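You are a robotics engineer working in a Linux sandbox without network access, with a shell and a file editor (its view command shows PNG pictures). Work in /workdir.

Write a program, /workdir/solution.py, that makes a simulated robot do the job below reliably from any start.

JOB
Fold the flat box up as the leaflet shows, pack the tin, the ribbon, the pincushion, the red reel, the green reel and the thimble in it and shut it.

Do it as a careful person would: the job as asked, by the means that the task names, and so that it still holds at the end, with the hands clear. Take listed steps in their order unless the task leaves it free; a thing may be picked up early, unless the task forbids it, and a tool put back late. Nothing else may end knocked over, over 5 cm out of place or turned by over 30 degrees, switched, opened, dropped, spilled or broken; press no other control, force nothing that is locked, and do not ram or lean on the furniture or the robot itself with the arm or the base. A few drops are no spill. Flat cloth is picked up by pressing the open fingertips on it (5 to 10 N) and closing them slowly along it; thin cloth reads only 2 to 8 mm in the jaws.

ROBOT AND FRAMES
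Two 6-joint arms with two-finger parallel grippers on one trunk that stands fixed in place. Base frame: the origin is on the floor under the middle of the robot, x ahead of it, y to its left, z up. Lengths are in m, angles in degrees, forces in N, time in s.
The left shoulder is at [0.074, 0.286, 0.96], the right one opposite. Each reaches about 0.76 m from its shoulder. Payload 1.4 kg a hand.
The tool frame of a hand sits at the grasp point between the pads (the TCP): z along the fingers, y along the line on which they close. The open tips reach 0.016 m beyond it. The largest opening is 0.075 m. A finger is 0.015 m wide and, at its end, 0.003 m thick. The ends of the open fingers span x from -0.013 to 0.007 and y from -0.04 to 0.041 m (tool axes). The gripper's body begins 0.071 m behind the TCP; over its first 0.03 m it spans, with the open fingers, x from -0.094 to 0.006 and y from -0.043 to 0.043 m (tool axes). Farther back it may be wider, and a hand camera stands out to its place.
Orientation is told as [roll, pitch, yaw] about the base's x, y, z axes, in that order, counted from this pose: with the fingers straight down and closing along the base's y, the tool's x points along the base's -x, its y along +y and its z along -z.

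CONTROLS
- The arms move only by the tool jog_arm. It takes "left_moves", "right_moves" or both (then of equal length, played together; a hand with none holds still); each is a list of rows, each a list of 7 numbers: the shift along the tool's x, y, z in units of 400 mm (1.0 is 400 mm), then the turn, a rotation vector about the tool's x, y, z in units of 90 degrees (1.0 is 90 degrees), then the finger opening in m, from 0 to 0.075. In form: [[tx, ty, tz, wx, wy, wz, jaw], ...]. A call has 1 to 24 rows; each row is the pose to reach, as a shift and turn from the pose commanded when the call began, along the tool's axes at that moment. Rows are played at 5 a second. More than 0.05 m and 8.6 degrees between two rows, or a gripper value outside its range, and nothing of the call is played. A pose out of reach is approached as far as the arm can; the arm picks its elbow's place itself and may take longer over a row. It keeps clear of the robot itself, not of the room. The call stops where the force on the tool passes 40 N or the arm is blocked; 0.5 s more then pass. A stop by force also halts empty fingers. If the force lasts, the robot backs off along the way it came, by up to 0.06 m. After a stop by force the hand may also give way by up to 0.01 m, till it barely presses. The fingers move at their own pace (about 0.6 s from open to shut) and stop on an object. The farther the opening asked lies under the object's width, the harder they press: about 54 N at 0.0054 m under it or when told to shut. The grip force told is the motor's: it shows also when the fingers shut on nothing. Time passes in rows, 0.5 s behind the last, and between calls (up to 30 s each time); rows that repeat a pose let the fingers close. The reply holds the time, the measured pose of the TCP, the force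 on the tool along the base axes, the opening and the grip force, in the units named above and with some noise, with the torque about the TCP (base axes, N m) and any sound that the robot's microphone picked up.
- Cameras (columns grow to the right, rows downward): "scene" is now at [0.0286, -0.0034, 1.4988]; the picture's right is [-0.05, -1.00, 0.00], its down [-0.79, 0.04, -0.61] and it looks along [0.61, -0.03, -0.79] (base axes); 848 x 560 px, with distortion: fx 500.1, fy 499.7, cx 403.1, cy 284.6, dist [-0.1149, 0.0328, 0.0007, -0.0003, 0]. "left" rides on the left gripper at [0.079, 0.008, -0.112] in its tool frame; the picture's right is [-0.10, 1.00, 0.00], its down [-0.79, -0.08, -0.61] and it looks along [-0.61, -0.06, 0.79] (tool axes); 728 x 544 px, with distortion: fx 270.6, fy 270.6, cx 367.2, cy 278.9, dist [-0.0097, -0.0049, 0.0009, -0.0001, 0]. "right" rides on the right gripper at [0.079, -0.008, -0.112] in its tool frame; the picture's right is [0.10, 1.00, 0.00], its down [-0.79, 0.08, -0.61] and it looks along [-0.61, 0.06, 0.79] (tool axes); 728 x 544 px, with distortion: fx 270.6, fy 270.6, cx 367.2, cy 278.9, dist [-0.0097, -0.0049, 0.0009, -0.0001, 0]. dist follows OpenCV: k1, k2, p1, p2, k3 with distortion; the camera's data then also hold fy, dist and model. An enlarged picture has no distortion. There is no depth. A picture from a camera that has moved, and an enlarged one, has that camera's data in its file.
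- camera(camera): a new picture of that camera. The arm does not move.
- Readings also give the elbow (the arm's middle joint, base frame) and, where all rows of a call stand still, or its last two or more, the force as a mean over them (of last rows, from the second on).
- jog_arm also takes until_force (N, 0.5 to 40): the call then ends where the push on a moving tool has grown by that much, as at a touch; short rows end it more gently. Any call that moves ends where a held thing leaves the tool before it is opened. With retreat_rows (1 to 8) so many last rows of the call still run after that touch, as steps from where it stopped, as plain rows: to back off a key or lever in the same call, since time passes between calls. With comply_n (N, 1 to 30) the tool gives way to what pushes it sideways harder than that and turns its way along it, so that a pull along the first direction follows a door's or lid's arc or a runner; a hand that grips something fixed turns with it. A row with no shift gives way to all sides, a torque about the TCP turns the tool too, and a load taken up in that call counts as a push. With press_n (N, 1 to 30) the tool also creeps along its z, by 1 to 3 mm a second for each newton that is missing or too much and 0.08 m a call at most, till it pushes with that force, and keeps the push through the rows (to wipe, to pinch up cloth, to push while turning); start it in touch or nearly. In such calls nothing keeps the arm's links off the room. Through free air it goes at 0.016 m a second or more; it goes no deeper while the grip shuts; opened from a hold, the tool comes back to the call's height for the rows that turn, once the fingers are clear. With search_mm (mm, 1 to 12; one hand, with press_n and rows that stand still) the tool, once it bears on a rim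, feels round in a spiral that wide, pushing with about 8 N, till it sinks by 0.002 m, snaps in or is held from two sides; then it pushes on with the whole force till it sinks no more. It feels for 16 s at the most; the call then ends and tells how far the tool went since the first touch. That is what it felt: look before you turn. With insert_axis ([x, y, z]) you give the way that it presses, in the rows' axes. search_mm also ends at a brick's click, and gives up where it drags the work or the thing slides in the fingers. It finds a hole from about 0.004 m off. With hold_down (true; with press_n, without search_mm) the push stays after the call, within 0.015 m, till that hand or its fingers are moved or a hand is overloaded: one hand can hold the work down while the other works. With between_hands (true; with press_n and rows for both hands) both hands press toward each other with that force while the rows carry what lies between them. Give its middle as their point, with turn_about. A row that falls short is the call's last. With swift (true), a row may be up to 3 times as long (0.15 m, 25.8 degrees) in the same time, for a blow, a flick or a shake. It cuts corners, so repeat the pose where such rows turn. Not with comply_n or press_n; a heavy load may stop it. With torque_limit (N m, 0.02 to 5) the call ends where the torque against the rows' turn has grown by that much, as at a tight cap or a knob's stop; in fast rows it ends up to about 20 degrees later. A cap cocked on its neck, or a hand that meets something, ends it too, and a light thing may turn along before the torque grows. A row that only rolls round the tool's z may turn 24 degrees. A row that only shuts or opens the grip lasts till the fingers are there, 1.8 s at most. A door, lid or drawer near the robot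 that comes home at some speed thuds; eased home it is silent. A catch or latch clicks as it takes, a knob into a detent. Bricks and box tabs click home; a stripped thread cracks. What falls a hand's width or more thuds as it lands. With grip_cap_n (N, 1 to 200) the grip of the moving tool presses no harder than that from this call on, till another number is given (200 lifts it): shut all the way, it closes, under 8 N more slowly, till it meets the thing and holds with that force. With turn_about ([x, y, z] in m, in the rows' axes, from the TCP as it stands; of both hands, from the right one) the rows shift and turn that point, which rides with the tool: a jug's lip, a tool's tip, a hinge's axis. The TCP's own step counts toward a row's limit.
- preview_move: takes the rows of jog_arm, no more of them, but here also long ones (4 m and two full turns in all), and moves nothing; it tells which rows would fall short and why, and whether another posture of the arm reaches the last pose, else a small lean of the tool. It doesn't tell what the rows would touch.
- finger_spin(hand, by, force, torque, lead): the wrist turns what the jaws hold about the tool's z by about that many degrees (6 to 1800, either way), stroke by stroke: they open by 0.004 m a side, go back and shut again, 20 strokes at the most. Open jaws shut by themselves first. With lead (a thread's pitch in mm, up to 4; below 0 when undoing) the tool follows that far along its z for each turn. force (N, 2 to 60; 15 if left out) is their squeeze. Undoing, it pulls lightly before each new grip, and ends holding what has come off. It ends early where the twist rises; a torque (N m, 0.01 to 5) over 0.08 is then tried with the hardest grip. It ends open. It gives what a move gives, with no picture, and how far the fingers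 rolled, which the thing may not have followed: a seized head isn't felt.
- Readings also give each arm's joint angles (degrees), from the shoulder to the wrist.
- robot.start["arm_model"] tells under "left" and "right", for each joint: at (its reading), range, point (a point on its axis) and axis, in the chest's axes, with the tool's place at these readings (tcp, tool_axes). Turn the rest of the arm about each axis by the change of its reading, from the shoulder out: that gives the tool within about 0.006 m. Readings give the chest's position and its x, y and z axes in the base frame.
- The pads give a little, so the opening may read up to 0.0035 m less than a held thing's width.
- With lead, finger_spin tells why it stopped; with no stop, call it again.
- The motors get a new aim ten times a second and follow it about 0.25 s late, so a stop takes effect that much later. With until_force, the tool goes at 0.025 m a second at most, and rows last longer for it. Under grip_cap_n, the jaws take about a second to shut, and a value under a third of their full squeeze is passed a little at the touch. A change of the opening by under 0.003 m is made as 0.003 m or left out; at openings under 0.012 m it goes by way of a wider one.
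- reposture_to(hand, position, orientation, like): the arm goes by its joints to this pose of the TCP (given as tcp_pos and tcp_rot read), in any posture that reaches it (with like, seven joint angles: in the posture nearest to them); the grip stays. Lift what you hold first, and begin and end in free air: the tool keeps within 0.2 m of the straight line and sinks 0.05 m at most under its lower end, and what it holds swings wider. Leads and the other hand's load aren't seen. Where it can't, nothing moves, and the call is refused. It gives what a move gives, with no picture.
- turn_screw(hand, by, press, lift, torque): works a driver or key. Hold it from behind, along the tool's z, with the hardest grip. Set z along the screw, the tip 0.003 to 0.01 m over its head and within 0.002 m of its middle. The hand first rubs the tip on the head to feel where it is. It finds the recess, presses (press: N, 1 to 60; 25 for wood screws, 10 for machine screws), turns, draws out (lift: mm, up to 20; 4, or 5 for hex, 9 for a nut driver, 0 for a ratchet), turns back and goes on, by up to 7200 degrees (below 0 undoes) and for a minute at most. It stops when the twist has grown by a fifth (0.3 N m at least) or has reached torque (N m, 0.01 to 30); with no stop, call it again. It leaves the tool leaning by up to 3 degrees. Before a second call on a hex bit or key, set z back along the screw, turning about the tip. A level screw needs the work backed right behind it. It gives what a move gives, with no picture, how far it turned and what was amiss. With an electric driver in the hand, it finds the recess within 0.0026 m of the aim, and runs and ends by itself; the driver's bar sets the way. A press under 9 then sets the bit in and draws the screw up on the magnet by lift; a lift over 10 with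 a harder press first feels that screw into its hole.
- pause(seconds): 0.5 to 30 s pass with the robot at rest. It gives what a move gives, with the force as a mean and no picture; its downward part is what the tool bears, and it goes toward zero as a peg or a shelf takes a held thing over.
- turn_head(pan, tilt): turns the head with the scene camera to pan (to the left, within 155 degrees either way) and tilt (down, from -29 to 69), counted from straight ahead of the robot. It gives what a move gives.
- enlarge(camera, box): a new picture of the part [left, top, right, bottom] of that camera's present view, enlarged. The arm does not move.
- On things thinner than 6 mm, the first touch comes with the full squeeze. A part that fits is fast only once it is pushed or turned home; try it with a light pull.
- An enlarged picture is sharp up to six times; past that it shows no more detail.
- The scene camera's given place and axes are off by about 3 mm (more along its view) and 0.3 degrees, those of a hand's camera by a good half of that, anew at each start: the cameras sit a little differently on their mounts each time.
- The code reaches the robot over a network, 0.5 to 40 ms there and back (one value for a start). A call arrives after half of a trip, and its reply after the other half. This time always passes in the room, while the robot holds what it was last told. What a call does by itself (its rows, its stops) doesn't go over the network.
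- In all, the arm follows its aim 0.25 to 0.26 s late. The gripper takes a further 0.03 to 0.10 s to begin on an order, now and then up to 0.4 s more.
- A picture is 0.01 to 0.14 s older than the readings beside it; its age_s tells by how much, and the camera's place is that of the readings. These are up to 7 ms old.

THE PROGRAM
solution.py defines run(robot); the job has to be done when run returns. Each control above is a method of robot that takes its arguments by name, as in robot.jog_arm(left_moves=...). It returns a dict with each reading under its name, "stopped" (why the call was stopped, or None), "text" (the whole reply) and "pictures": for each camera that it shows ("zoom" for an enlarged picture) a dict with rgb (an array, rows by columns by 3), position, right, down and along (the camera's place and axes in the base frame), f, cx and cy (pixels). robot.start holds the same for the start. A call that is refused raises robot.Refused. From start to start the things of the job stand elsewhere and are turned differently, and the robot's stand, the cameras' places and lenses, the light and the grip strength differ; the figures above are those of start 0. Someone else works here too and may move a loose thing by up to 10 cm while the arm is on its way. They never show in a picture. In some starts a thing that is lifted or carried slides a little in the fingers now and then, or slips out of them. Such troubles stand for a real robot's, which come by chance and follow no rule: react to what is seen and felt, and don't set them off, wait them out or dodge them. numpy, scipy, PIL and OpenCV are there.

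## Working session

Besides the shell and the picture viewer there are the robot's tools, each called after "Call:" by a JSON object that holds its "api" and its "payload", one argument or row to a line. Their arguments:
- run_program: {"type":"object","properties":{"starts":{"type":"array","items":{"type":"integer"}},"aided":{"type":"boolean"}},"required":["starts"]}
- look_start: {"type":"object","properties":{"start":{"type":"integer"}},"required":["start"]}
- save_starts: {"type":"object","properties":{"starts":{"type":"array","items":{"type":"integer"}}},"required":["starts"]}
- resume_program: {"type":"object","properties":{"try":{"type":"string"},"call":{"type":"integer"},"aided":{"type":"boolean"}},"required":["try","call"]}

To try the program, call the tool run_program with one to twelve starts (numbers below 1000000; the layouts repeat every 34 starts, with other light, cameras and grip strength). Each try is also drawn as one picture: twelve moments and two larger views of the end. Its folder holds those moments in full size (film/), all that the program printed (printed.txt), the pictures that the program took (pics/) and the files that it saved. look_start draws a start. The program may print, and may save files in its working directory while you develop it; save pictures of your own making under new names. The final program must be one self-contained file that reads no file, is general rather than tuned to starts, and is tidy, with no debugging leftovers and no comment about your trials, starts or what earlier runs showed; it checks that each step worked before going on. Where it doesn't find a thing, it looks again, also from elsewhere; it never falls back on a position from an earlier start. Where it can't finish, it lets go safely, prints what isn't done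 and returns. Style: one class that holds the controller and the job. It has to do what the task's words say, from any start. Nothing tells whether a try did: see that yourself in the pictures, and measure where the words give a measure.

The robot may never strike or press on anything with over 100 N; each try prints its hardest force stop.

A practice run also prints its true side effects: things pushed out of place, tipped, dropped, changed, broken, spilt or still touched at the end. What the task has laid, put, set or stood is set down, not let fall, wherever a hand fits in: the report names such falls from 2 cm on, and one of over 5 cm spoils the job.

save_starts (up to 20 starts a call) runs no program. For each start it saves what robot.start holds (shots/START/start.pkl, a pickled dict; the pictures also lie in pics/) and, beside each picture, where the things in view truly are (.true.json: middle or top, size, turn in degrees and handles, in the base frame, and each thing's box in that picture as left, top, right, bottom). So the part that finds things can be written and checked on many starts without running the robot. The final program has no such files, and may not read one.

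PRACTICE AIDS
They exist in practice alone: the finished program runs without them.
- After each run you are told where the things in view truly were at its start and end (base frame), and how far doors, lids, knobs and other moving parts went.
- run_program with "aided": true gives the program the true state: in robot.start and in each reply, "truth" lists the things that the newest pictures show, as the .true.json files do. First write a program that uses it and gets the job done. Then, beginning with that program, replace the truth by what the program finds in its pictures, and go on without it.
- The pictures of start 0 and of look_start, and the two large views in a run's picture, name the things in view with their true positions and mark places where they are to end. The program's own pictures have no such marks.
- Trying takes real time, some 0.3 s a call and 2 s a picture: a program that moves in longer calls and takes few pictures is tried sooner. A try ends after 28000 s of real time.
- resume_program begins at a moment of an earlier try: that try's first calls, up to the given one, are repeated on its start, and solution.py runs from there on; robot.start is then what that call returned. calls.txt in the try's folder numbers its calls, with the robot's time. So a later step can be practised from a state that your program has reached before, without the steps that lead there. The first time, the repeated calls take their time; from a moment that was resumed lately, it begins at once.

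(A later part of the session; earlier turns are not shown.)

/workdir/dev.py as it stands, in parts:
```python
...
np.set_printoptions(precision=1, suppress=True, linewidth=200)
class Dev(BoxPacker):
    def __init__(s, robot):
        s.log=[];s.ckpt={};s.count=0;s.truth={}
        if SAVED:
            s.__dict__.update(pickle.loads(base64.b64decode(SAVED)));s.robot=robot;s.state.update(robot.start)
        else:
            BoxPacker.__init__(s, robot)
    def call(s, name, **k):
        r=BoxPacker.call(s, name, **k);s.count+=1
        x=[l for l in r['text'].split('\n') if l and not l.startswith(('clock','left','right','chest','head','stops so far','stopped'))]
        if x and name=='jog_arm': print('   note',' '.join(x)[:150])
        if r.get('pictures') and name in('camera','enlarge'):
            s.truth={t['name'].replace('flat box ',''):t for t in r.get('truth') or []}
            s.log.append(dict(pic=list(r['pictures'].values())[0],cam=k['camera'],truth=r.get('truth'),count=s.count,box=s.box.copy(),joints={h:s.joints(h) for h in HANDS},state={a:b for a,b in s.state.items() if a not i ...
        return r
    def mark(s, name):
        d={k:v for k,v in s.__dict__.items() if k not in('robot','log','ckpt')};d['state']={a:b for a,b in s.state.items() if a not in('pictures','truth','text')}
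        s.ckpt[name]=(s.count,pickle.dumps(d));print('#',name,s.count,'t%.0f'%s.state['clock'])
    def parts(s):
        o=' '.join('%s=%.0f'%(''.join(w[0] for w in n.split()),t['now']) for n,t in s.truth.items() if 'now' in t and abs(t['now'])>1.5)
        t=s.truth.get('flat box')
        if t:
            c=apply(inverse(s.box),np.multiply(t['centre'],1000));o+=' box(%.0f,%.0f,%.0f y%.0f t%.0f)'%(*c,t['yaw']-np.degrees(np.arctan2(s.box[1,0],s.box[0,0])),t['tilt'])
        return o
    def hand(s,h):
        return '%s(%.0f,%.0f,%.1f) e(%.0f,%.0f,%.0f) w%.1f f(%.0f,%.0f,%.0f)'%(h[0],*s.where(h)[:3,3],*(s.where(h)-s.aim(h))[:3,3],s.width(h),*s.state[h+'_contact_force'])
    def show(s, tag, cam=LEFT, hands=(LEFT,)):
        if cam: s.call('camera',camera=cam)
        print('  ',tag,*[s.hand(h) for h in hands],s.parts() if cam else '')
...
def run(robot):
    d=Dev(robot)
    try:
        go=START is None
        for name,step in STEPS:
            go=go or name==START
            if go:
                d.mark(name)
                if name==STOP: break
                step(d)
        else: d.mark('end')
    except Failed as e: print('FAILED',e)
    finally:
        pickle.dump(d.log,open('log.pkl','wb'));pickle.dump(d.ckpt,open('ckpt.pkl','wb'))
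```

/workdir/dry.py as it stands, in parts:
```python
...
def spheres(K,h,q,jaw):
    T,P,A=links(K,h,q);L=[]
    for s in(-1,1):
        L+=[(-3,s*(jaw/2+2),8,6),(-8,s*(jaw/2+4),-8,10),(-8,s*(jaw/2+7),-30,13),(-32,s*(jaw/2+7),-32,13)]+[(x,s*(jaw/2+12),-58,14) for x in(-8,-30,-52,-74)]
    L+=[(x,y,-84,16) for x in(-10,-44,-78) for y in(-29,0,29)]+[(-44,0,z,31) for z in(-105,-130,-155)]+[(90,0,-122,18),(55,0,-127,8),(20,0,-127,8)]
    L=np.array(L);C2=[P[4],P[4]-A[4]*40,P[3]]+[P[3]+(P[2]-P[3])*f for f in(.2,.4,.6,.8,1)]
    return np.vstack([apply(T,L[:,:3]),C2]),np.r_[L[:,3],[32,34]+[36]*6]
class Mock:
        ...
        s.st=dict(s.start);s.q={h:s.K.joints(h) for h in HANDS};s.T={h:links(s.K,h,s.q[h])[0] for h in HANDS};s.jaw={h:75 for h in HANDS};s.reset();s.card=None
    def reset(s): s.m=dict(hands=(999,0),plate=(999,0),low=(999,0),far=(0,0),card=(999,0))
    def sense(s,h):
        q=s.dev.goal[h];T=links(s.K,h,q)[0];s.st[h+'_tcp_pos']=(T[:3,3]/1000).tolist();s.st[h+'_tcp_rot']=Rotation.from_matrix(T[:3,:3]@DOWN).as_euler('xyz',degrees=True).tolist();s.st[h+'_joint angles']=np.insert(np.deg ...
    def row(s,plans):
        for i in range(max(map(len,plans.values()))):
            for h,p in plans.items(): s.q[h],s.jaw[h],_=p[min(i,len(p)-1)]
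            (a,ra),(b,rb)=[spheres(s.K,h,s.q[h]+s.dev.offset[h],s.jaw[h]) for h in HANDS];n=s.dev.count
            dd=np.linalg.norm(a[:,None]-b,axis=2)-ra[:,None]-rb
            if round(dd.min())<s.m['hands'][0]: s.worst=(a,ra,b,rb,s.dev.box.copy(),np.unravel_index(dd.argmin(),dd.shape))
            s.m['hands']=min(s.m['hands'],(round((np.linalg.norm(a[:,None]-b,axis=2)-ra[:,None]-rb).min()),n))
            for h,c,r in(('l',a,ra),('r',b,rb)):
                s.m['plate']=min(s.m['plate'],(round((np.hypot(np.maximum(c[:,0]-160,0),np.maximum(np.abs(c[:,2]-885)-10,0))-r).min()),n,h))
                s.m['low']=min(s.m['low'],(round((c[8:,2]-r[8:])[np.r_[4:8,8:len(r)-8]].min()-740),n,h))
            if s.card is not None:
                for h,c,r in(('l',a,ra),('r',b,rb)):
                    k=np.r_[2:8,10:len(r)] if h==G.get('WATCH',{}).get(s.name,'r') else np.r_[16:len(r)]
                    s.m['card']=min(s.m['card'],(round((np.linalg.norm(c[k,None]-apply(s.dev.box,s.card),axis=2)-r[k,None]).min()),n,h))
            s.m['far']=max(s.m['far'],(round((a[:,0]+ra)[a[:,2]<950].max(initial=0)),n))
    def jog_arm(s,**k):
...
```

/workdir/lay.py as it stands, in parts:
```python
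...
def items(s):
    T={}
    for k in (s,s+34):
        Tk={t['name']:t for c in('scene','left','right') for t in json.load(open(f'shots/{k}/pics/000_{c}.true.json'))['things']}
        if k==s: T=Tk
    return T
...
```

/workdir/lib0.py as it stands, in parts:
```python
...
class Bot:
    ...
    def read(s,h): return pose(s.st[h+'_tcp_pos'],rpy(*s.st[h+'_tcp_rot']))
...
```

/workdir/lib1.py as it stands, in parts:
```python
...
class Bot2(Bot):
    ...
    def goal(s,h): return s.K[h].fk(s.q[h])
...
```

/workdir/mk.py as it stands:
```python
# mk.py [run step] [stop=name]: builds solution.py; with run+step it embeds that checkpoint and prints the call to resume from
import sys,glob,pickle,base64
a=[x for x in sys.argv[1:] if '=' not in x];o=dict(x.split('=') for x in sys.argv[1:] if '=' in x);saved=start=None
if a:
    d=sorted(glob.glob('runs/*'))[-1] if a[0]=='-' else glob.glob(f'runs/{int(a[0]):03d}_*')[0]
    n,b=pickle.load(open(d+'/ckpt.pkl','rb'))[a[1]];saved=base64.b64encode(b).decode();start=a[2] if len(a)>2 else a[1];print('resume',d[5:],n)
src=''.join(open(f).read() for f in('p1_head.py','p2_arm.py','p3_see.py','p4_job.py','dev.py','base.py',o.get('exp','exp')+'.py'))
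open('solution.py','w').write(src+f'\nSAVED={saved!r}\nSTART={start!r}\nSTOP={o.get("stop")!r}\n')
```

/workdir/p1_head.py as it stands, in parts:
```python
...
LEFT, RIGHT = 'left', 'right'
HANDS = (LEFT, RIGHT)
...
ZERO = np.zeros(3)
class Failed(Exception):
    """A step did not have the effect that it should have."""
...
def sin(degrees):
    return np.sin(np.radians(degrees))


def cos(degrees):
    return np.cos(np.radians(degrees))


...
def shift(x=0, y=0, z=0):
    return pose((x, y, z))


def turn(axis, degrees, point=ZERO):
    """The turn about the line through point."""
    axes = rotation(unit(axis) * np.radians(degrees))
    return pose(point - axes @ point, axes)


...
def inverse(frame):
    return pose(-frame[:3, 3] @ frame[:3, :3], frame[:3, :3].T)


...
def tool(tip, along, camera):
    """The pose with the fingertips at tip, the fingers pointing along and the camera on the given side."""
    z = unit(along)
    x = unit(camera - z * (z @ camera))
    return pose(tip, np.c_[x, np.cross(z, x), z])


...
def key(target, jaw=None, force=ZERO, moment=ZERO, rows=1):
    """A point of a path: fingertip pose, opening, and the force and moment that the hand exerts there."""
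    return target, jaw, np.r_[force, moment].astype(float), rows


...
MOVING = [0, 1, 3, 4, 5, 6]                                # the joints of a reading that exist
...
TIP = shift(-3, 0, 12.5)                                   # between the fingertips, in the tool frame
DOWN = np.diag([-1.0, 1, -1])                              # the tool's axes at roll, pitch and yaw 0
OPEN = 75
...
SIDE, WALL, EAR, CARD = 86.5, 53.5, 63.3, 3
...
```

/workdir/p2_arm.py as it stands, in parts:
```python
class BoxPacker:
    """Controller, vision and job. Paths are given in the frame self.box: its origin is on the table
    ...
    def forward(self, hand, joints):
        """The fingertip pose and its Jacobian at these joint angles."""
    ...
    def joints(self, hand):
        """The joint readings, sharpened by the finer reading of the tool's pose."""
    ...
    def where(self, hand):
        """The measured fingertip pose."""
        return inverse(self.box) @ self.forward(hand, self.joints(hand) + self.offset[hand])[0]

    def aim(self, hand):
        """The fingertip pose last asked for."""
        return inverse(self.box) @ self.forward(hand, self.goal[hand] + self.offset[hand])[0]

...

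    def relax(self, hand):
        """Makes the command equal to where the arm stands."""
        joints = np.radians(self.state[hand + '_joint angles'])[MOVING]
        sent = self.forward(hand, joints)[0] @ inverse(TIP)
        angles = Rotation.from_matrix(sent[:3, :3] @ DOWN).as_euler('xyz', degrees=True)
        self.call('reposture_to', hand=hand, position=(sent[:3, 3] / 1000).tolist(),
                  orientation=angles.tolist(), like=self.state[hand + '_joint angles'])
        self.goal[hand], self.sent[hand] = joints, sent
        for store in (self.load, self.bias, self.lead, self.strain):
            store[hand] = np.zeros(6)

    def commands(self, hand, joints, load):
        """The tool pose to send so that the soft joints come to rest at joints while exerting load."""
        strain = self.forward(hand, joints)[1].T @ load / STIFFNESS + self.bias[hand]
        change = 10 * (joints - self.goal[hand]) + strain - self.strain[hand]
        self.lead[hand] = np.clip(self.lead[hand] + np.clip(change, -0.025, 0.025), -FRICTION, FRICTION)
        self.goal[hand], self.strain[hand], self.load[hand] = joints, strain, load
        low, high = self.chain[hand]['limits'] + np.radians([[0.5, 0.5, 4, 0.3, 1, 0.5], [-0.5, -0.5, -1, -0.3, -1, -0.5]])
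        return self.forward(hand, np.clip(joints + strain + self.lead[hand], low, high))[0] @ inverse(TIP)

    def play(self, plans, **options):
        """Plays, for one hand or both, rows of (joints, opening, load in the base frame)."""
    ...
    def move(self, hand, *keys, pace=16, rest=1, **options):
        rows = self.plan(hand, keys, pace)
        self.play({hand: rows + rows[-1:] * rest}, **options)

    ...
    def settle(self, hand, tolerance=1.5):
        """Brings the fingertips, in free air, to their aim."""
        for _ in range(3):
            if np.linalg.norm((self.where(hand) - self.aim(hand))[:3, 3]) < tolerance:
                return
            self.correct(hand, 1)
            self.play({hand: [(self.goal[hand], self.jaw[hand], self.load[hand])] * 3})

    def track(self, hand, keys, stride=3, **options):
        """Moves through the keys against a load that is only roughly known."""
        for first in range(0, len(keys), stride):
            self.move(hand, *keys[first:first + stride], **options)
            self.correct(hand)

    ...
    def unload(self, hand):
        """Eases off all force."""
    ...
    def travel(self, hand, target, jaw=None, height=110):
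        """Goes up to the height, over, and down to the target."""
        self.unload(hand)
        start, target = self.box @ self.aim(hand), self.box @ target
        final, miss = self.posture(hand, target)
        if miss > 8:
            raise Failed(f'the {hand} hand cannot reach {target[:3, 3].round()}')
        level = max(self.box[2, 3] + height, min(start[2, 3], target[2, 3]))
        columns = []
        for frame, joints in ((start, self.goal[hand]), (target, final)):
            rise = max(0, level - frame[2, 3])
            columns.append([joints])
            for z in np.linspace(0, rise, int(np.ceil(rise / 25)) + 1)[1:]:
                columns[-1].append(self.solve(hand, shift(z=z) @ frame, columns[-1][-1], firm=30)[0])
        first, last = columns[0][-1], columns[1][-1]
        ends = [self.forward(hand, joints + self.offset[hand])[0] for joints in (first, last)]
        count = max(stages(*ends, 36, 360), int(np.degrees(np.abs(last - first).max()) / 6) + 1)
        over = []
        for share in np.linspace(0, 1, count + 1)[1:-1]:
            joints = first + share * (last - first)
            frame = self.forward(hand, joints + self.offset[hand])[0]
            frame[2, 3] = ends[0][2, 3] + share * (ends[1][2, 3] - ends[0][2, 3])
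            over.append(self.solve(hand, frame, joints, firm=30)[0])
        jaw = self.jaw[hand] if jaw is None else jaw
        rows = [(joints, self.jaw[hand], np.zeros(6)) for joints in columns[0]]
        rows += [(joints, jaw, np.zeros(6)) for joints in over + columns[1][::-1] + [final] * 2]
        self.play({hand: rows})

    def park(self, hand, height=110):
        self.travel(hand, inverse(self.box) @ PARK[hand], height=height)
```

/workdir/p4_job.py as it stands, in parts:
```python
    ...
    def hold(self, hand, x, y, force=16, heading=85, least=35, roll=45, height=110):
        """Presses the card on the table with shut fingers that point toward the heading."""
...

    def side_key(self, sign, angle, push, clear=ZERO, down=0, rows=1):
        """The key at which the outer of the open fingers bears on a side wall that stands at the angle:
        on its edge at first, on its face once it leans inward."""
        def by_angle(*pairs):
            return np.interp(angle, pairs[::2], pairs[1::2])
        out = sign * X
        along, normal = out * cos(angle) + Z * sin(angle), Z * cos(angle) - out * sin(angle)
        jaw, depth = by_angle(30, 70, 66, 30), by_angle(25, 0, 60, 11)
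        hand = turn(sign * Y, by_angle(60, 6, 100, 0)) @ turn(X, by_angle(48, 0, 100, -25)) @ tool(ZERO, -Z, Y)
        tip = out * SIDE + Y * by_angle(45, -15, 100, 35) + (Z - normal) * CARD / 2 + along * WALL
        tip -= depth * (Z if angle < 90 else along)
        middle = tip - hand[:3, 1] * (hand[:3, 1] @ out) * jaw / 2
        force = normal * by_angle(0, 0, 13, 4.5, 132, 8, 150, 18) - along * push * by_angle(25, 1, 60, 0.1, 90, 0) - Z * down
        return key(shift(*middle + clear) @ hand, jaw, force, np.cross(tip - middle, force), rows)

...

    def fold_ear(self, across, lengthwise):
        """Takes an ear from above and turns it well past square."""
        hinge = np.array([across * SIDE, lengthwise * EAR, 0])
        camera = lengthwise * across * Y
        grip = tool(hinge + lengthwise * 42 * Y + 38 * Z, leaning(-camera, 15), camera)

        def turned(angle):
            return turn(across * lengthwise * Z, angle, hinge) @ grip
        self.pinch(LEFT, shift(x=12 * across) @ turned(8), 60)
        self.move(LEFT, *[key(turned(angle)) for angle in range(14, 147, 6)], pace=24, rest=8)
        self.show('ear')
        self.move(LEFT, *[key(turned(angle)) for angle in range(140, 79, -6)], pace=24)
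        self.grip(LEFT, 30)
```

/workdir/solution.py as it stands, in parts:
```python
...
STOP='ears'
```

View /workdir/tmp/m1.png

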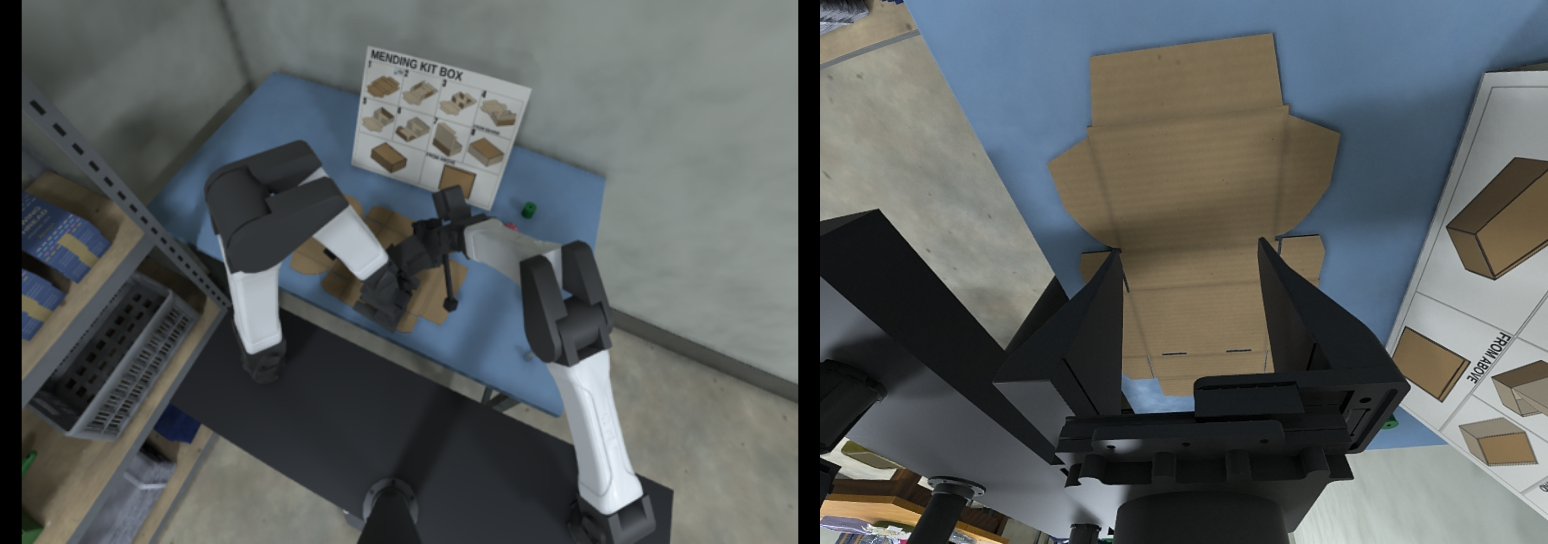

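```bash
cd /workdir && python3 - <<'E'
s=open('dev.py').read()
s=s.replace("""        if r.get('pictures') and name in""","""        if name in('jog_arm','pause') and 'left' in s.goal and 'right' in s.goal:
            TRACE.append('%d %s '%(s.count,name[0])+' '.join(s.hand(h)+' q'+str(np.degrees(s.joints(h)).round().astype(int)).replace('  ',' ') for h in HANDS if h+'_moves' in k)+(' STOP' if r['stopped'] else ''))
        if r.get('pictures') and name in""")
s=s.replace("class Dev(BoxPacker):","TRACE=[]\nclass Dev(BoxPacker):")
s=s.replace("except Failed as e: print('FAILED',e)","except Failed as e: print('FAILED',str(e)[:130]);[print(t) for t in TRACE[-2:]]")
s=s.replace("        pickle.dump(d.log,","        pickle.dump(TRACE,open('trace.pkl','wb'));pickle.dump(d.log,")
open('dev.py','w').write(s)
E
cat > tr.py <<'E'
import sys,glob,pickle
d=sorted(glob.glob('runs/*'))[-1];T=pickle.load(open(d+'/trace.pkl','rb'));a,b=int(sys.argv[1]),int(sys.argv[2])
for t in T:
    if a<=int(t.split()[0])<=b: print(t)
E
cat > e2.py <<'E'
def touch(s,x,y,jaw=0):
    T=lambda z:tool((x,y,z),-Z,Y)
    s.travel(LEFT,T(40),jaw,height=40);o=['%.1f'%s.where(LEFT)[2,3]];s.move(LEFT,key(T(20),rows=4));s.settle(LEFT)
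    for z,N in((12,0),(8,0),(4,0),(2,0),(0,0),(0,4),(0,8),(0,14)):
        s.move(LEFT,key(T(z),force=-N*Z,rows=2));o.append('%d/%d:%.1f(%.0f)'%(z,N,s.where(LEFT)[2,3],s.state['left_contact_force'][2]))
    print(x,y,*o);s.unload(LEFT)
def lift(s,lean,H,N,tilt=0):
    out=X;hand=turn(Y,lean)@turn(X,tilt)@tool(ZERO,-Z,Y)
    def K(angle,H,N=0,clear=ZERO,rows=1):
        along,normal=out*cos(angle)+Z*sin(angle),Z*cos(angle)-out*sin(angle)
        tip=out*SIDE-15*Y+(Z-normal)*1.5+along*WALL;mid=tip-hand[:3,1]*(hand[:3,1]@out)*20/cos(lean);f=normal*min(angle/3,4.5)-along*H-Z*N
        return key(shift(*mid+clear)@hand,40,f,np.cross(tip-mid,f),rows)
    s.travel(LEFT,*K(0,0,0,9*X+12*Z)[:2],height=30);s.settle(LEFT)
    s.move(LEFT,K(0,0,4,7*X,4),K(0,0,N,3*X,3),K(0,H,N,rows=5));a=s.hand(LEFT)
    s.move(LEFT,K(0,H,0,rows=4),*[K(t,H) for t in(1,2,3,4.5,6,7.5,9)]);s.call('camera',camera=LEFT);print(lean,H,N,tilt,a,'>',s.hand(LEFT),s.parts())
    s.move(LEFT,key(shift(10,0,10)@s.where(LEFT),rows=4))
def trials(s):
    touch(s,160,0);touch(s,0,0);touch(s,-110,0);touch(s,-155,0)
    s.travel(LEFT,tool((120,0,60),-Z,Y));s.hold(RIGHT,-10,-48,22,least=40,roll=-45)
    for k in((10,8,8),(14,8,8),(14,12,10),(14,5,8),(14,8,8,-12)): lift(s,*k)
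STEPS=[('far',trials)]
E
python3 mk.py 29 far exp=e2 && python3 dry.py
```

```text
resume 029_start19 55
FAILED the left hand cannot reach [528. 182. 757.] in far 108
```

```bash
cd /workdir && python3 - <<'E'
s=open('e2.py').read()
s=s.replace("def lift(s,lean,H,N,tilt=0):\n    out=X;hand=turn(Y,lean)","def lift(s,sg,lean,H,N,tilt=0):\n    out=sg*X;hand=turn(sg*Y,lean)").replace("9*X","9*out").replace("7*X","7*out").replace("3*X","3*out").replace("shift(10,0,10)","shift(10*sg,0,10)")
s=s[:s.index("    s.travel(LEFT,tool((120")]+'''    s.travel(LEFT,tool((120,0,60),-Z,Y));s.hold(RIGHT,0,-48,22,least=40,roll=-45)
    for k in((6,8,10),(6,5,8)): lift(s,1,*k)
    s.travel(LEFT,tool((60,80,120),-Z,Y));s.hold(RIGHT,10,-48,22,least=40,roll=45,height=30);s.travel(LEFT,tool((-130,20,60),-Z,Y))
    for k in((6,8,10),(14,8,8),(14,12,10)): lift(s,-1,*k)
STEPS=[('far',trials)]
'''
open('e2.py','w').write(s)
E
python3 mk.py 29 far exp=e2 && python3 dry.py
```

```text
resume 029_start19 55
  far      hands 5/100 plate 35/88/l low 44/102/r far 627/66 card 999/0 !!
```

```bash
cd /workdir && sed -i 's/touch(s,160,0)/touch(s,115,0)/; s/s.travel(LEFT,tool((120,0,60),-Z,Y));s.hold(RIGHT,0,-48,22,least=40,roll=-45)/s.travel(LEFT,tool((60,120,120),-Z,Y));s.hold(RIGHT,0,-48,22,least=40,roll=-45);s.travel(LEFT,tool((120,0,60),-Z,Y))/' e2.py && python3 mk.py 29 far exp=e2 && python3 dry.py
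```

```text
resume 029_start19 55
  far      hands 27/118 plate 35/88/l low 44/102/r far 613/114 card 999/0 
```

Call:
{"api": "resume_program", "payload": {
  "try": "029_start19",
  "call": 55,
  "aided": true
}}

```text
start 19: the program ran to its end; ended at 262 s after 114 calls; force stops 0; side effects: kit box is still touched; picture: runs/034_start19/film.png
truly, at the start (base frame, m): flat box middle [0.356, 0.097, 0.741], turned -3.0 degrees; tin middle [0.455, -0.147, 0.75], turned -59.0 degrees; flat box inside top [0.356, 0.099, 0.743], turned -3.0 degrees; ribbon middle [0.536, -0.123, 0.75], turned -149.0 degrees; pincushion middle [0.611, -0.041, 0.754], turned -13.0 degrees; red reel middle [0.578, -0.215, 0.755], turned -128.0 degrees; green reel middle [0.695, -0.074, 0.755], turned -25.0 degrees; thimble middle [0.322, -0.168, 0.751], turned -140.0 degrees; flat box left side middle [0.243, 0.103, 0.741], turned to -0.0 degrees (shut 90.0, open 0.0); flat box back wall middle [0.361, 0.19, 0.741], turned to -0.0 degrees (shut 90.0, open 0.0); flat box left back ear middle [0.249, 0.196, 0.741], turned to 0.0 degrees (shut 90.0, open 0.0); flat box front wall middle [0.351, 0.004, 0.741], turned to -0.0 degrees (shut 90.0, open 0.0); flat box left front ear middle [0.238, 0.011, 0.741], turned to -0.0 degrees (shut 90.0, open 0.0); flat box wall top middle [0.349, -0.026, 0.741], turned to -0.0 degrees (shut 90.0, open 0.0); flat box right side middle [0.469, 0.091, 0.741], turned to -0.0 degrees (shut 90.0, open 0.0); flat box inner wall middle [0.347, -0.055, 0.741], turned to -0.0 degrees (shut 90.0, open 0.0)
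truly, at the end (base frame, m): flat box middle [0.405, 0.204, 0.741], turned -5.0 degrees; tin middle [0.455, -0.147, 0.75], turned -59.0 degrees; flat box inside top [0.405, 0.205, 0.743], turned -5.0 degrees; ribbon middle [0.536, -0.123, 0.75], turned -149.0 degrees; pincushion middle [0.611, -0.041, 0.754], turned -13.0 degrees; red reel middle [0.578, -0.215, 0.755], turned -128.0 degrees; green reel middle [0.695, -0.074, 0.755], turned -25.0 degrees; thimble middle [0.322, -0.168, 0.751], turned -140.0 degrees; flat box left side middle [0.292, 0.213, 0.742], turned to 0.0 degrees (shut 90.0, open 0.0); flat box front wall middle [0.397, 0.111, 0.742], turned to 0.0 degrees (shut 90.0, open 0.0); flat box wall top middle [0.394, 0.081, 0.742], turned to -0.0 degrees (shut 90.0, open 0.0); flat box left front ear middle [0.284, 0.121, 0.742], turned to 0.0 degrees (shut 90.0, open 0.0); flat box inner wall middle [0.392, 0.052, 0.742], turned to -0.0 degrees (shut 90.0, open 0.0); flat box left back ear middle [0.3, 0.305, 0.742], turned to 0.0 degrees (shut 90.0, open 0.0); flat box right front ear middle [0.509, 0.102, 0.742], turned to 0.0 degrees (shut 90.0, open 0.0); flat box right side middle [0.517, 0.194, 0.742], turned to 0.0 degrees (shut 90.0, open 0.0)
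truly, parts that move: flat box left side turns from 90 (shut) to 0 (open) degrees: -0 at the start, -0 to 4.8 on the way, 0 at the end; flat box back wall turns from 90 (shut) to 0 (open) degrees: -0 at the start, -0 to -0 on the way, 0 at the end; flat box left back ear turns from 90 (shut) to 0 (open) degrees: 0 at the start, 0 to 0 on the way, 0 at the end; flat box front wall turns from 90 (shut) to 0 (open) degrees: -0 at the start, -0 to -0 on the way, 0 at the end; flat box left front ear turns from 90 (shut) to 0 (open) degrees: -0 at the start, -0 to -0 on the way, 0 at the end; flat box wall top turns from 90 (shut) to 0 (open) degrees: -0 at the start, -0 to -0 on the way, -0 at the end; flat box right side turns from 90 (shut) to 0 (open) degrees: -0 at the start, -0 to 6.7 on the way, 0 at the end; flat box inner wall turns from 90 (shut) to 0 (open) degrees: -0 at the start, -0 to -0 on the way, -0 at the end
# far 55 t88
115 0 39.7 12/0:14.2(2) 8/0:9.6(1) 4/0:4.7(2) 2/0:3.6(2) 0/0:2.1(4) 0/4:1.4(8) 0/8:0.7(13) 0/14:-0.3(17)
0 0 38.8 12/0:16.5(2) 8/0:13.2(2) 4/0:8.5(1) 2/0:7.6(2) 0/0:6.5(2) 0/4:2.5(6) 0/8:2.1(10) 0/14:1.3(16)
-110 0 39.3 12/0:16.5(2) 8/0:12.5(2) 4/0:8.2(2) 2/0:6.2(2) 0/0:4.6(2) 0/4:3.1(9) 0/8:3.0(10) 0/14:2.9(17)
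-155 0 41.9 12/0:15.6(3) 8/0:11.5(3) 4/0:7.7(3) 2/0:5.9(2) 0/0:3.9(1) 0/4:1.1(4) 0/8:0.9(8) 0/14:0.7(13)
6 8 10 0 l(116,-16,0.9) e(-4,-1,-1) w40.6 f(11,-0,9) > l(116,-16,9.6) e(-4,-1,-1) w40.6 f(6,-1,-3) rs=7 box(0,0,1 y0 t0)
6 5 8 0 l(119,-19,1.4) e(-1,-4,-1) w40.3 f(11,-2,5) > l(93,-12,23.5) e(-27,3,13) w40.0 f(7,-2,-2)  box(0,0,1 y0 t0)
6 8 10 0 l(-124,-15,2.7) e(-4,-0,1) w40.6 f(-14,2,14) > l(-116,-16,5.9) e(3,-1,-5) w40.6 f(-10,1,-6) ls=2 box(1,0,1 y0 t0)
14 8 8 0 l(-130,-11,5.6) e(-10,4,1) w40.6 f(-18,-2,28) > l(-114,-14,13.4) e(7,1,0) w40.6 f(-8,-0,-4) ls=5 box(5,-2,1 y-1 t0)
14 12 10 0 l(-128,-12,6.3) e(-8,3,1) w41.0 f(-19,-0,25) > l(-128,-12,6.3) e(-8,3,-7) w41.0 f(-20,0,24)  box(5,-2,1 y-1 t0)
# end 169 t262
```

```bash
cd /workdir
python3 - <<'E'
s=open('p2_arm.py').read()
a=s.index("    def relax(");b=s.index("    def commands(")
s=s[:a]+'''    def restate(self, hand):
        """States the last command anew as an absolute pose, as rows only count from the one before."""
        angles = Rotation.from_matrix(self.sent[hand][:3, :3] @ DOWN).as_euler('xyz', degrees=True)
        self.call('reposture_to', hand=hand, position=(self.sent[hand][:3, 3] / 1000).tolist(),
                  orientation=angles.tolist(), like=self.state[hand + '_joint angles'])

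    def relax(self, hand):
        """Makes the command equal to where the arm stands."""
        self.goal[hand] = np.radians(self.state[hand + '_joint angles'])[MOVING]
        self.sent[hand] = self.forward(hand, self.goal[hand])[0] @ inverse(TIP)
        for store in (self.load, self.bias, self.lead, self.strain):
            store[hand] = np.zeros(6)
        self.restate(hand)

'''+s[b:]
s=s.replace('''        rows = [(joints, self.jaw[hand], np.zeros(6)) for joints in columns[0]]
        rows += [(joints, jaw, np.zeros(6)) for joints in over + columns[1][::-1] + [final] * 2]
        self.play({hand: rows})
''','''        rows = [(joints, self.jaw[hand], np.zeros(6)) for joints in columns[0]]
        rows += [(joints, jaw, np.zeros(6)) for joints in over + columns[1][:0:-1]]
        if len(columns[1]) > 1:
            self.play({hand: rows + rows[-1:]})
            self.verify(hand)
            rows = []
        self.play({hand: rows + [(final, jaw, np.zeros(6))] * 3})

    def verify(self, hand):
        """Makes sure that a hand in free air is about where it was sent."""
        for _ in range(2):
            if np.linalg.norm((self.where(hand) - self.aim(hand))[:3, 3]) < 16:
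                return
            self.restate(hand)
        raise Failed(f'the {hand} hand fell short')
''')
open('p2_arm.py','w').write(s)
s=open('dev.py').read()
s=s.replace("    def mark(s, name):","    def restate(s,h):\n        if 'left' in s.goal and 'right' in s.goal: print('   restate',s.hand(h))\n        BoxPacker.restate(s,h)\n    def mark(s, name):")
open('dev.py','w').write(s)
E
cat > e2.py <<'E'
def lift(s,lean,H,N,top=(),y=-15):
    sg=1;out=sg*X;hand=turn(sg*Y,lean)@tool(ZERO,-Z,Y)
    def K(angle,H,N=0,clear=ZERO,rows=1):
        along,normal=out*cos(angle)+Z*sin(angle),Z*cos(angle)-out*sin(angle)
        tip=out*SIDE+y*Y+(Z-normal)*1.5+along*WALL-Z*np.interp(angle,(25,60),(0,11));mid=tip-hand[:3,1]*(hand[:3,1]@out)*20/cos(lean);f=normal*min(angle/3,4.5)-along*H*np.interp(angle,(25,60),(1,.1))-Z*N
        return key(shift(*mid+clear)@hand,40,f,np.cross(tip-mid,f),rows)
    s.travel(LEFT,*K(0,0,0,9*X+12*Z)[:2],height=20);s.settle(LEFT)
    s.move(LEFT,K(0,0,5,6*out,4),K(0,7,5,rows=4),K(0,7,N,rows=3),K(0,H,N,rows=3));a=s.hand(LEFT)
    s.move(LEFT,K(0,H,0,rows=4),*[K(t,H) for t in(1,2,3,4.5,6,7.5,9,10)]);s.call('camera',camera=LEFT);print(lean,H,N,a,'>',s.hand(LEFT),s.parts())
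    for T in top: s.move(LEFT,*[K(t,H) for t in T]);s.show('up')
    s.move(LEFT,key(shift(5,0,0)@s.where(LEFT),rows=4),key(shift(10,0,10)@s.where(LEFT),rows=2))
def trials(s):
    s.hold(RIGHT,-10,-48,22,least=40,roll=-45);s.move(RIGHT,key(s.aim(RIGHT),force=5*X-22*Z,rows=2));s.travel(LEFT,tool((130,0,50),-Z,Y))
    for k in((6,12,12),(6,10,12),(6,8,12),(3,10,12),(0,10,12),(6,14,14)): lift(s,*k)
    lift(s,6,11,12,(np.arange(11,22,1.5),range(24,40,3),range(42,67,3)))
STEPS=[('far',trials)]
E
python3 mk.py 29 far exp=e2 && python3 dry.py
```

```text
resume 029_start19 55
  far      hands 32/63 plate 94/55/r low 44/57/r far 613/98 card 999/0 
```

Call:
{"api": "resume_program", "payload": {
  "try": "029_start19",
  "call": 55,
  "aided": true
}}

```text
start 19: the program ran to its end; ended at 217 s after 79 calls; force stops 0; side effects: kit box is still touched; picture: runs/035_start19/film.png
truly, at the start (base frame, m): flat box middle [0.356, 0.097, 0.741], turned -3.0 degrees; tin middle [0.455, -0.147, 0.75], turned -59.0 degrees; flat box inside top [0.356, 0.099, 0.743], turned -3.0 degrees; ribbon middle [0.536, -0.123, 0.75], turned -149.0 degrees; pincushion middle [0.611, -0.041, 0.754], turned -13.0 degrees; red reel middle [0.578, -0.215, 0.755], turned -128.0 degrees; green reel middle [0.695, -0.074, 0.755], turned -25.0 degrees; thimble middle [0.322, -0.168, 0.751], turned -140.0 degrees; flat box left side middle [0.243, 0.103, 0.741], turned to -0.0 degrees (shut 90.0, open 0.0); flat box back wall middle [0.361, 0.19, 0.741], turned to -0.0 degrees (shut 90.0, open 0.0); flat box left back ear middle [0.249, 0.196, 0.741], turned to 0.0 degrees (shut 90.0, open 0.0); flat box front wall middle [0.351, 0.004, 0.741], turned to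 -0.0 degrees (shut 90.0, open 0.0); flat box left front ear middle [0.238, 0.011, 0.741], turned to -0.0 degrees (shut 90.0, open 0.0); flat box wall top middle [0.349, -0.026, 0.741], turned to -0.0 degrees (shut 90.0, open 0.0); flat box right side middle [0.469, 0.091, 0.741], turned to -0.0 degrees (shut 90.0, open 0.0); flat box inner wall middle [0.347, -0.055, 0.741], turned to -0.0 degrees (shut 90.0, open 0.0)
truly, at the end (base frame, m): flat box middle [0.402, 0.206, 0.741], turned -3.0 degrees; flat box inside top [0.402, 0.208, 0.743], turned -3.0 degrees; pincushion middle [0.611, -0.041, 0.754], turned -13.0 degrees; green reel middle [0.695, -0.074, 0.755], turned -25.0 degrees; flat box front wall middle [0.396, 0.113, 0.742], turned to 0.0 degrees (shut 90.0, open 0.0); flat box right side middle [0.505, 0.2, 0.762], turned to 49.7 degrees (shut 90.0, open 0.0); flat box wall top middle [0.394, 0.083, 0.742], turned to -0.0 degrees (shut 90.0, open 0.0); flat box inner wall middle [0.393, 0.054, 0.742], turned to -0.0 degrees (shut 90.0, open 0.0); flat box right front ear middle [0.5, 0.107, 0.762], turned to 0.0 degrees (shut 90.0, open 0.0); flat box left front ear middle [0.283, 0.12, 0.742], turned to 0.0 degrees (shut 90.0, open 0.0); flat box left side middle [0.289, 0.213, 0.742], turned to 0.0 degrees (shut 90.0, open 0.0); flat box right back ear middle [0.511, 0.292, 0.762], turned to 0.0 degrees (shut 90.0, open 0.0); flat box back wall middle [0.407, 0.299, 0.741], turned to 0.0 degrees (shut 90.0, open 0.0); flat box left back ear middle [0.294, 0.305, 0.742], turned to 0.0 degrees (shut 90.0, open 0.0); flat box right lid wing middle [0.514, 0.384, 0.742], turned to 0.0 degrees (shut 90.0, open 0.0); flat box lid middle [0.412, 0.387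, 0.741], turned to -0.0 degrees (shut 90.0, open 0.0)
truly, parts that move: flat box left side turns from 90 (shut) to 0 (open) degrees: -0 at the start, -0 to -0 on the way, 0 at the end; flat box back wall turns from 90 (shut) to 0 (open) degrees: -0 at the start, -0 to -0 on the way, 0 at the end; flat box left back ear turns from 90 (shut) to 0 (open) degrees: 0 at the start, 0 to 0 on the way, 0 at the end; flat box front wall turns from 90 (shut) to 0 (open) degrees: -0 at the start, -0 to -0 on the way, 0 at the end; flat box left front ear turns from 90 (shut) to 0 (open) degrees: -0 at the start, -0 to -0 on the way, 0 at the end; flat box wall top turns from 90 (shut) to 0 (open) degrees: -0 at the start, -0 to -0 on the way, -0 at the end; flat box right side turns from 90 (shut) to 0 (open) degrees: -0 at the start, -0 to 94.7 on the way, 49.7 at the end; flat box inner wall turns from 90 (shut) to 0 (open) degrees: -0 at the start, -0 to -0 on the way, -0 at the end
# far 55 t88
6 12 12 l(112,-18,-1.7) e(-8,-3,-4) w41.0 f(10,0,11) > l(110,-18,27.4) e(-9,-3,16) w40.6 f(15,-2,-1) rs=28 box(1,0,1 y0 t0)
6 10 12 l(114,-18,-0.6) e(-6,-3,-3) w40.6 f(6,1,11) > l(110,-17,22.7) e(-9,-2,11) w40.6 f(11,-1,-2) rs=30 box(1,0,1 y0 t0)
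6 8 12 l(112,-17,-1.8) e(-8,-2,-4) w40.6 f(13,-2,14) > l(112,-17,17.9) e(-7,-2,6) w40.6 f(10,-1,-1) rs=25 box(1,0,1 y0 t0)
3 10 12 l(113,-18,-2.9) e(-7,-3,-4) w40.3 f(9,-1,14) > l(115,-17,17.0) e(-5,-2,7) w40.6 f(13,-3,-0) rs=17 box(1,0,1 y0 t0)
0 10 12 l(110,-15,-2.1) e(-10,0,-2) w40.6 f(6,1,17) > l(49,-6,14.7) e(-71,9,5) w40.0 f(4,-0,0) rs=6 box(1,0,1 y0 t0)
6 14 14 l(111,-18,-2.8) e(-9,-3,-5) w41.0 f(12,-1,17) > l(113,-18,14.8) e(-7,-3,3) w41.0 f(14,-2,1) rs=20 box(1,0,1 y0 t0)
6 11 12 l(112,-20,-1.4) e(-8,-5,-3) w40.6 f(7,0,11) > l(107,-19,25.9) e(-13,-4,15) w40.6 f(14,-5,-1) rs=37 box(2,0,1 y1 t0)
   up l(68,-11,31.7) e(-49,4,10) w40.3 f(11,-2,1) rs=89 box(2,0,1 y1 t0)
   up l(67,-11,31.5) e(-42,4,-0) w40.3 f(10,-1,-1) rs=95 box(2,0,1 y1 t0)
   up l(71,-11,40.5) e(-18,4,-0) w40.3 f(10,-2,-3) rs=86 box(2,0,1 y1 t0)
# end 134 t217
```

```bash
cd /workdir
python3 - <<'E'
s=open('p4_job.py').read()
a=s.index("    def side_key(");b=s.index("    def fold_ear(")
s=s[:a]+'''    def side_key(self, sign, angle, push=0, down=0, clear=ZERO, rows=1):
        """The key at which the outer of the open fingers bears on a side wall that stands at the angle:
        on its edge at first, on its face once it leans inward."""
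        def by_angle(*pairs):
            return np.interp(angle, pairs[::2], pairs[1::2])
        out = sign * X
        along, normal = out * cos(angle) + Z * sin(angle), Z * cos(angle) - out * sin(angle)
        jaw, depth = by_angle(25, OPEN, 84, 30), by_angle(25, 0, 84, 12)
        hand = turn(sign * Y, by_angle(25, 6, 100, 0)) @ turn(X, by_angle(25, 0, 110, -25)) @ tool(ZERO, -Z, Y)
        tip = out * SIDE + Y * by_angle(25, -15, 110, 35) + (Z - normal) * CARD / 2 + along * (WALL - depth)
        middle = tip - hand[:3, 1] * (hand[:3, 1] @ out) * jaw / 2
        force = normal * by_angle(0, 0, 13, 4.5, 132, 8, 150, 18) - along * push - Z * down
        return key(shift(*middle + clear) @ hand, jaw, force, np.cross(tip - middle, force), rows)

    def fold_side(self, sign, push=12):
        """Raises a side wall from the table: one finger presses on its edge and takes it up by friction."""
        out = sign * X
        self.hold(RIGHT, -10 * sign, -48, 22, least=40, roll=-45 * sign)
        self.travel(LEFT, *self.side_key(sign, 0, clear=8 * out + 12 * Z)[:2])
        self.settle(LEFT)
        self.move(RIGHT, key(self.aim(RIGHT), force=push / 2 * out - 22 * Z, rows=2), rest=0)
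        self.move(LEFT, self.side_key(sign, 0, 0, 5, 5 * out, 4), self.side_key(sign, 0, 7, 5, rows=4),
                  self.side_key(sign, 0, 7, 12, rows=3), self.side_key(sign, 0, push, 12, rows=3))
        self.show('press', 0)
        self.move(LEFT, self.side_key(sign, 0, push, rows=5), *[self.side_key(sign, angle, push) for angle in np.arange(1, 21, 1.25)])
        self.show('20')
        self.move(LEFT, self.side_key(sign, 84, rows=8))
        self.move(RIGHT, key(self.aim(RIGHT), force=-20 * Z, rows=2), rest=0)
        self.show('top')

    def overfold_side(self, sign):
        keys = [self.side_key(sign, angle) for angle in range(90, 151, 5)]
        self.track(LEFT, keys)
        self.call('pause', seconds=3)
        self.show('over')
        self.unload(LEFT)
        self.move(LEFT, *[key(target, jaw) for target, jaw, *_ in keys[-3::-2]], key(self.side_key(sign, 72)[0]))

'''+s[b:]
open('p4_job.py','w').write(s)
s=open('dev.py').read()
s=s.replace("        r=BoxPacker.call(s, name, **k);s.count+=1","""        if name=='jog_arm':
            p=s.robot.preview_move(**{a:b for a,b in k.items() if a.endswith('_moves')})['text'];s.count+=1
            if p not in SEEN and len(SEEN)<2 or 'short' in p: SEEN.add(p);print('   preview',s.count,p[:200].replace('\\n','|'))
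        r=BoxPacker.call(s, name, **k);s.count+=1""").replace("TRACE=[]","TRACE=[];SEEN=set()")
open('dev.py','w').write(s)
E
python3 mk.py 29 far stop=ears && python3 dry.py; grep -h "preview" -A3 old/* runs/02[0-2]*/printed.txt 2>/dev/null | cut -c1-220 | head -8
```

```text
resume 029_start19 55
  far      hands 27/69 plate 94/55/r low 44/59/r far 595/65 card 999/0 
  far2     hands 34/93 plate 130/77/r low 44/77/r far 532/93 card 999/0 
  near     hands 19/115 plate 53/107/l low 44/97/r far 469/107 card 999/0 
  near2    hands 47/131 plate 106/137/l low 50/123/r far 454/139 card 999/0 
```

Call:
{"api": "resume_program", "payload": {
  "try": "029_start19",
  "call": 55,
  "aided": true
}}

```text
start 19: the program ran to its end; ended at 172 s after 95 calls; force stops 1, the hardest at 42 N; side effects: kit box is still touched; picture: runs/036_start19/film.png
truly, at the start (base frame, m): flat box middle [0.356, 0.097, 0.741], turned -3.0 degrees; tin middle [0.455, -0.147, 0.75], turned -59.0 degrees; flat box inside top [0.356, 0.099, 0.743], turned -3.0 degrees; ribbon middle [0.536, -0.123, 0.75], turned -149.0 degrees; pincushion middle [0.611, -0.041, 0.754], turned -13.0 degrees; red reel middle [0.578, -0.215, 0.755], turned -128.0 degrees; green reel middle [0.695, -0.074, 0.755], turned -25.0 degrees; thimble middle [0.322, -0.168, 0.751], turned -140.0 degrees; flat box left side middle [0.243, 0.103, 0.741], turned to -0.0 degrees (shut 90.0, open 0.0); flat box back wall middle [0.361, 0.19, 0.741], turned to -0.0 degrees (shut 90.0, open 0.0); flat box left back ear middle [0.249, 0.196, 0.741], turned to 0.0 degrees (shut 90.0, open 0.0); flat box front wall middle [0.351, 0.004, 0.741], turned to -0.0 degrees (shut 90.0, open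 0.0); flat box left front ear middle [0.238, 0.011, 0.741], turned to -0.0 degrees (shut 90.0, open 0.0); flat box wall top middle [0.349, -0.026, 0.741], turned to -0.0 degrees (shut 90.0, open 0.0); flat box right side middle [0.469, 0.091, 0.741], turned to -0.0 degrees (shut 90.0, open 0.0); flat box inner wall middle [0.347, -0.055, 0.741], turned to -0.0 degrees (shut 90.0, open 0.0)
truly, at the end (base frame, m): flat box middle [0.402, 0.207, 0.741], turned -4.0 degrees; flat box inside top [0.402, 0.209, 0.743], turned -4.0 degrees; pincushion middle [0.611, -0.041, 0.754], turned -13.0 degrees; green reel middle [0.695, -0.074, 0.755], turned -25.0 degrees; thimble middle [0.322, -0.168, 0.751], turned -140.0 degrees; flat box front wall middle [0.395, 0.114, 0.742], turned to 0.1 degrees (shut 90.0, open 0.0); flat box left back ear middle [0.297, 0.308, 0.742], turned to 0.0 degrees (shut 90.0, open 0.0); flat box left side middle [0.29, 0.216, 0.742], turned to 0.8 degrees (shut 90.0, open 0.0); flat box wall top middle [0.393, 0.084, 0.742], turned to -0.0 degrees (shut 90.0, open 0.0); flat box back wall middle [0.41, 0.3, 0.742], turned to 0.0 degrees (shut 90.0, open 0.0); flat box inner wall middle [0.391, 0.055, 0.742], turned to -0.0 degrees (shut 90.0, open 0.0); flat box right front ear middle [0.508, 0.106, 0.742], turned to 0.0 degrees (shut 90.0, open 0.0); flat box right side middle [0.515, 0.198, 0.742], turned to 0.0 degrees (shut 90.0, open 0.0); flat box left front ear middle [0.283, 0.123, 0.742], turned to 0.0 degrees (shut 90.0, open 0.0); flat box left lid wing middle [0.315, 0.398, 0.742], turned to 0.0 degrees (shut 90.0, open 0.0); flat box lid middle [0.416, 0.388, 0.742], turned to -0.0 degrees (shut 90.0, open 0.0)
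truly, parts that move: flat box left side turns from 90 (shut) to 0 (open) degrees: -0 at the start, -0 to 0.8 on the way, 0.8 at the end; flat box back wall turns from 90 (shut) to 0 (open) degrees: -0 at the start, -0 to -0 on the way, 0 at the end; flat box left back ear turns from 90 (shut) to 0 (open) degrees: 0 at the start, 0 to 0 on the way, 0 at the end; flat box front wall turns from 90 (shut) to 0 (open) degrees: -0 at the start, -0 to 0.1 on the way, 0.1 at the end; flat box left front ear turns from 90 (shut) to 0 (open) degrees: -0 at the start, -0 to -0 on the way, 0 at the end; flat box wall top turns from 90 (shut) to 0 (open) degrees: -0 at the start, -0 to -0 on the way, -0 at the end; flat box right side turns from 90 (shut) to 0 (open) degrees: -0 at the start, -0 to -0 on the way, 0 at the end; flat box inner wall turns from 90 (shut) to 0 (open) degrees: -0 at the start, -0 to -0 on the way, -0 at the end
# far 55 t88
   preview 56 every row is in reach
   preview 76 left hand would fall short: row 9, 10, 11, 12, 13, 14, 15 (row 9: the arm would meet the other arm; short by 0.008 m and 1.0 degrees; no clear posture reaches the last pose from here; it does with the
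   press l(100,-17,3.5) e(-3,-2,-0) w74.9 f(12,-3,4) 
   20 l(51,-6,56.4) e(-49,9,34) w74.9 f(5,-2,-1)  box(1,1,1 y0 t0)
   top l(72,17,72.5) e(-5,-3,30) w30.4 f(6,-1,0)  box(1,1,1 y0 t0)
# far2 85 t119
   over l(13,40,7.5) e(-23,5,-16) w30.4 f(3,1,4)  box(1,1,1 y0 t0)
   up  box(1,1,1 y0 t0)
# near 104 t136
   restate l(-58,-15,28.2) e(53,-0,-11) w74.9 f(-1,-0,2)
   preview 130 left hand would fall short: row 5, 6, 7, 8, 9, 10, 11, 12, 13, 14, 15 (row 5: the arm would meet the other arm; short by 0.016 m and 3.0 degrees; no clear posture reaches the last pose from here; it d
   press l(-104,-18,5.2) e(-1,-3,1) w74.9 f(-5,2,5) 
   preview 132 left hand would fall short: row 2, 3, 4, 5, 6, 7, 8, 9, 10, 11, 12, 13, 14, 15, 16, 17, 18, 19, 20, 21, 22 (row 2: the arm would meet the other arm; short by 0.006 m and 1.0 degrees; no clear posture 
   20 l(-103,-18,5.2) e(-3,-3,-17) w74.9 f(-5,2,2)  box(1,0,1 y0 t0)
   top l(-104,30,6.7) e(-27,10,-36) w30.1 f(-2,-2,7)  box(1,0,1 y0 t0)
# near2 139 t164
   restate l(-89,40,9.3) e(0,0,-0) w29.8 f(-0,0,8)
FAILED the arm was stopped: stopped in row 2 (left hand): the force on the tool passed its limit at 42 N (the readings are from after the
147 j l(-88,42,6.2) e(-49,7,-20) w28.8 f(-10,1,35) q[ 3 29 124 38 66 -94]
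149 j l(-89,40,9.3) e(-53,5,-14) w29.8 f(-0,0,8) q[ 3 29 124 39 66 -94] STOP
```

```bash
cd /workdir
grep preview runs/036_start19/printed.txt | cut -c1-400 | head -3
python3 - <<'E'
s=open('dry.py').read()
a=s.index("    def row(s,plans):");b=s.index("            dd=np.linalg")
s=s[:a]+'''    def row(s,plans):
        import copy;d=s.dev;keep={k:copy.deepcopy(getattr(d,k)) for k in('lead','goal','strain','load')};s.rows(plans);d.__dict__.update(keep)
    def rows(s,plans):
        for i in range(max(map(len,plans.values()))):
            d=s.dev;C={}
            for h,p in plans.items(): s.q[h],s.jaw[h],ld=p[min(i,len(p)-1)];d.commands(h,s.q[h],ld)
            C={h:d.goal[h]+d.strain[h]+d.lead[h] if h in d.goal else s.q[h] for h in HANDS};n=d.count
            (a,ra),(b,rb)=[spheres(s.K,h,s.q[h]+s.dev.offset[h],s.jaw[h]) for h in HANDS]
            (a0,_),(b0,_),(a1,_),(b1,_)=[spheres(s.K,h,Q[h],s.jaw[h]) for Q in(s.q,C) for h in HANDS]
            gap=lambda a,b:np.linalg.norm(a[:,None]-b,axis=2)-ra[:,None]-rb
            G3=[gap(a1,b1),gap(a1,b0),gap(a0,b1)];v=[round(g.min()) for g in G3]
            if n+1 in ROWS: print(n+1,i+1,v,[np.unravel_index(g.argmin(),g.shape) for g in G3[:2]])
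            s.m['cmd']=min(s.m['cmd'],(min(v[0],v[1 if 'left' in plans else 2]),n))
            s.m['cplate']=min(s.m['cplate'],*[(round((np.hypot(np.maximum(c[:,0]-160,0),np.maximum(np.abs(c[:,2]-885)-10,0))-ra).min()),n) for c in(a1,b1)])
'''+s[b:]
s=s.replace("s.m=dict(hands=(999,0),","s.m=dict(cmd=(999,0),cplate=(999,0),hands=(999,0),").replace("BOX=[","ROWS=[int(a[1:]) for a in sys.argv if a[0]=='@'];np.set_printoptions(legacy='1.25')\nBOX=[")
open('dry.py','w').write(s)
E
python3 dry.py @65 @67 @69 @107 @111 @113| cut -c1-150 | awk 'NR<200' | grep -v "^6[59] \|^107 " | head -70
```

```text
   preview 56 every row is in reach
   preview 76 left hand would fall short: row 9, 10, 11, 12, 13, 14, 15 (row 9: the arm would meet the other arm; short by 0.008 m and 1.0 degrees; no clear posture reaches the last pose from here; it does with the
   preview 130 left hand would fall short: row 5, 6, 7, 8, 9, 10, 11, 12, 13, 14, 15 (row 5: the arm would meet the other arm; short by 0.016 m and 3.0 degrees; no clear posture reaches the last pose from here; it d
  far      cmd -23/69 cplate 79/59 hands 27/69 plate 94/55/r low 44/59/r far 595/65 card 999/0 
  far2     cmd 6/83 cplate 84/77 hands 34/93 plate 130/77/r low 44/77/r far 532/93 card 999/0 
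  near     cmd -36/115 cplate 48/107 hands 19/115 plate 53/107/l low 44/97/r far 469/107 card 999/0 
  near2    cmd 4/129 cplate 104/137 hands 47/131 plate 106/137/l low 50/123/r far 454/139 card 999/0 
```

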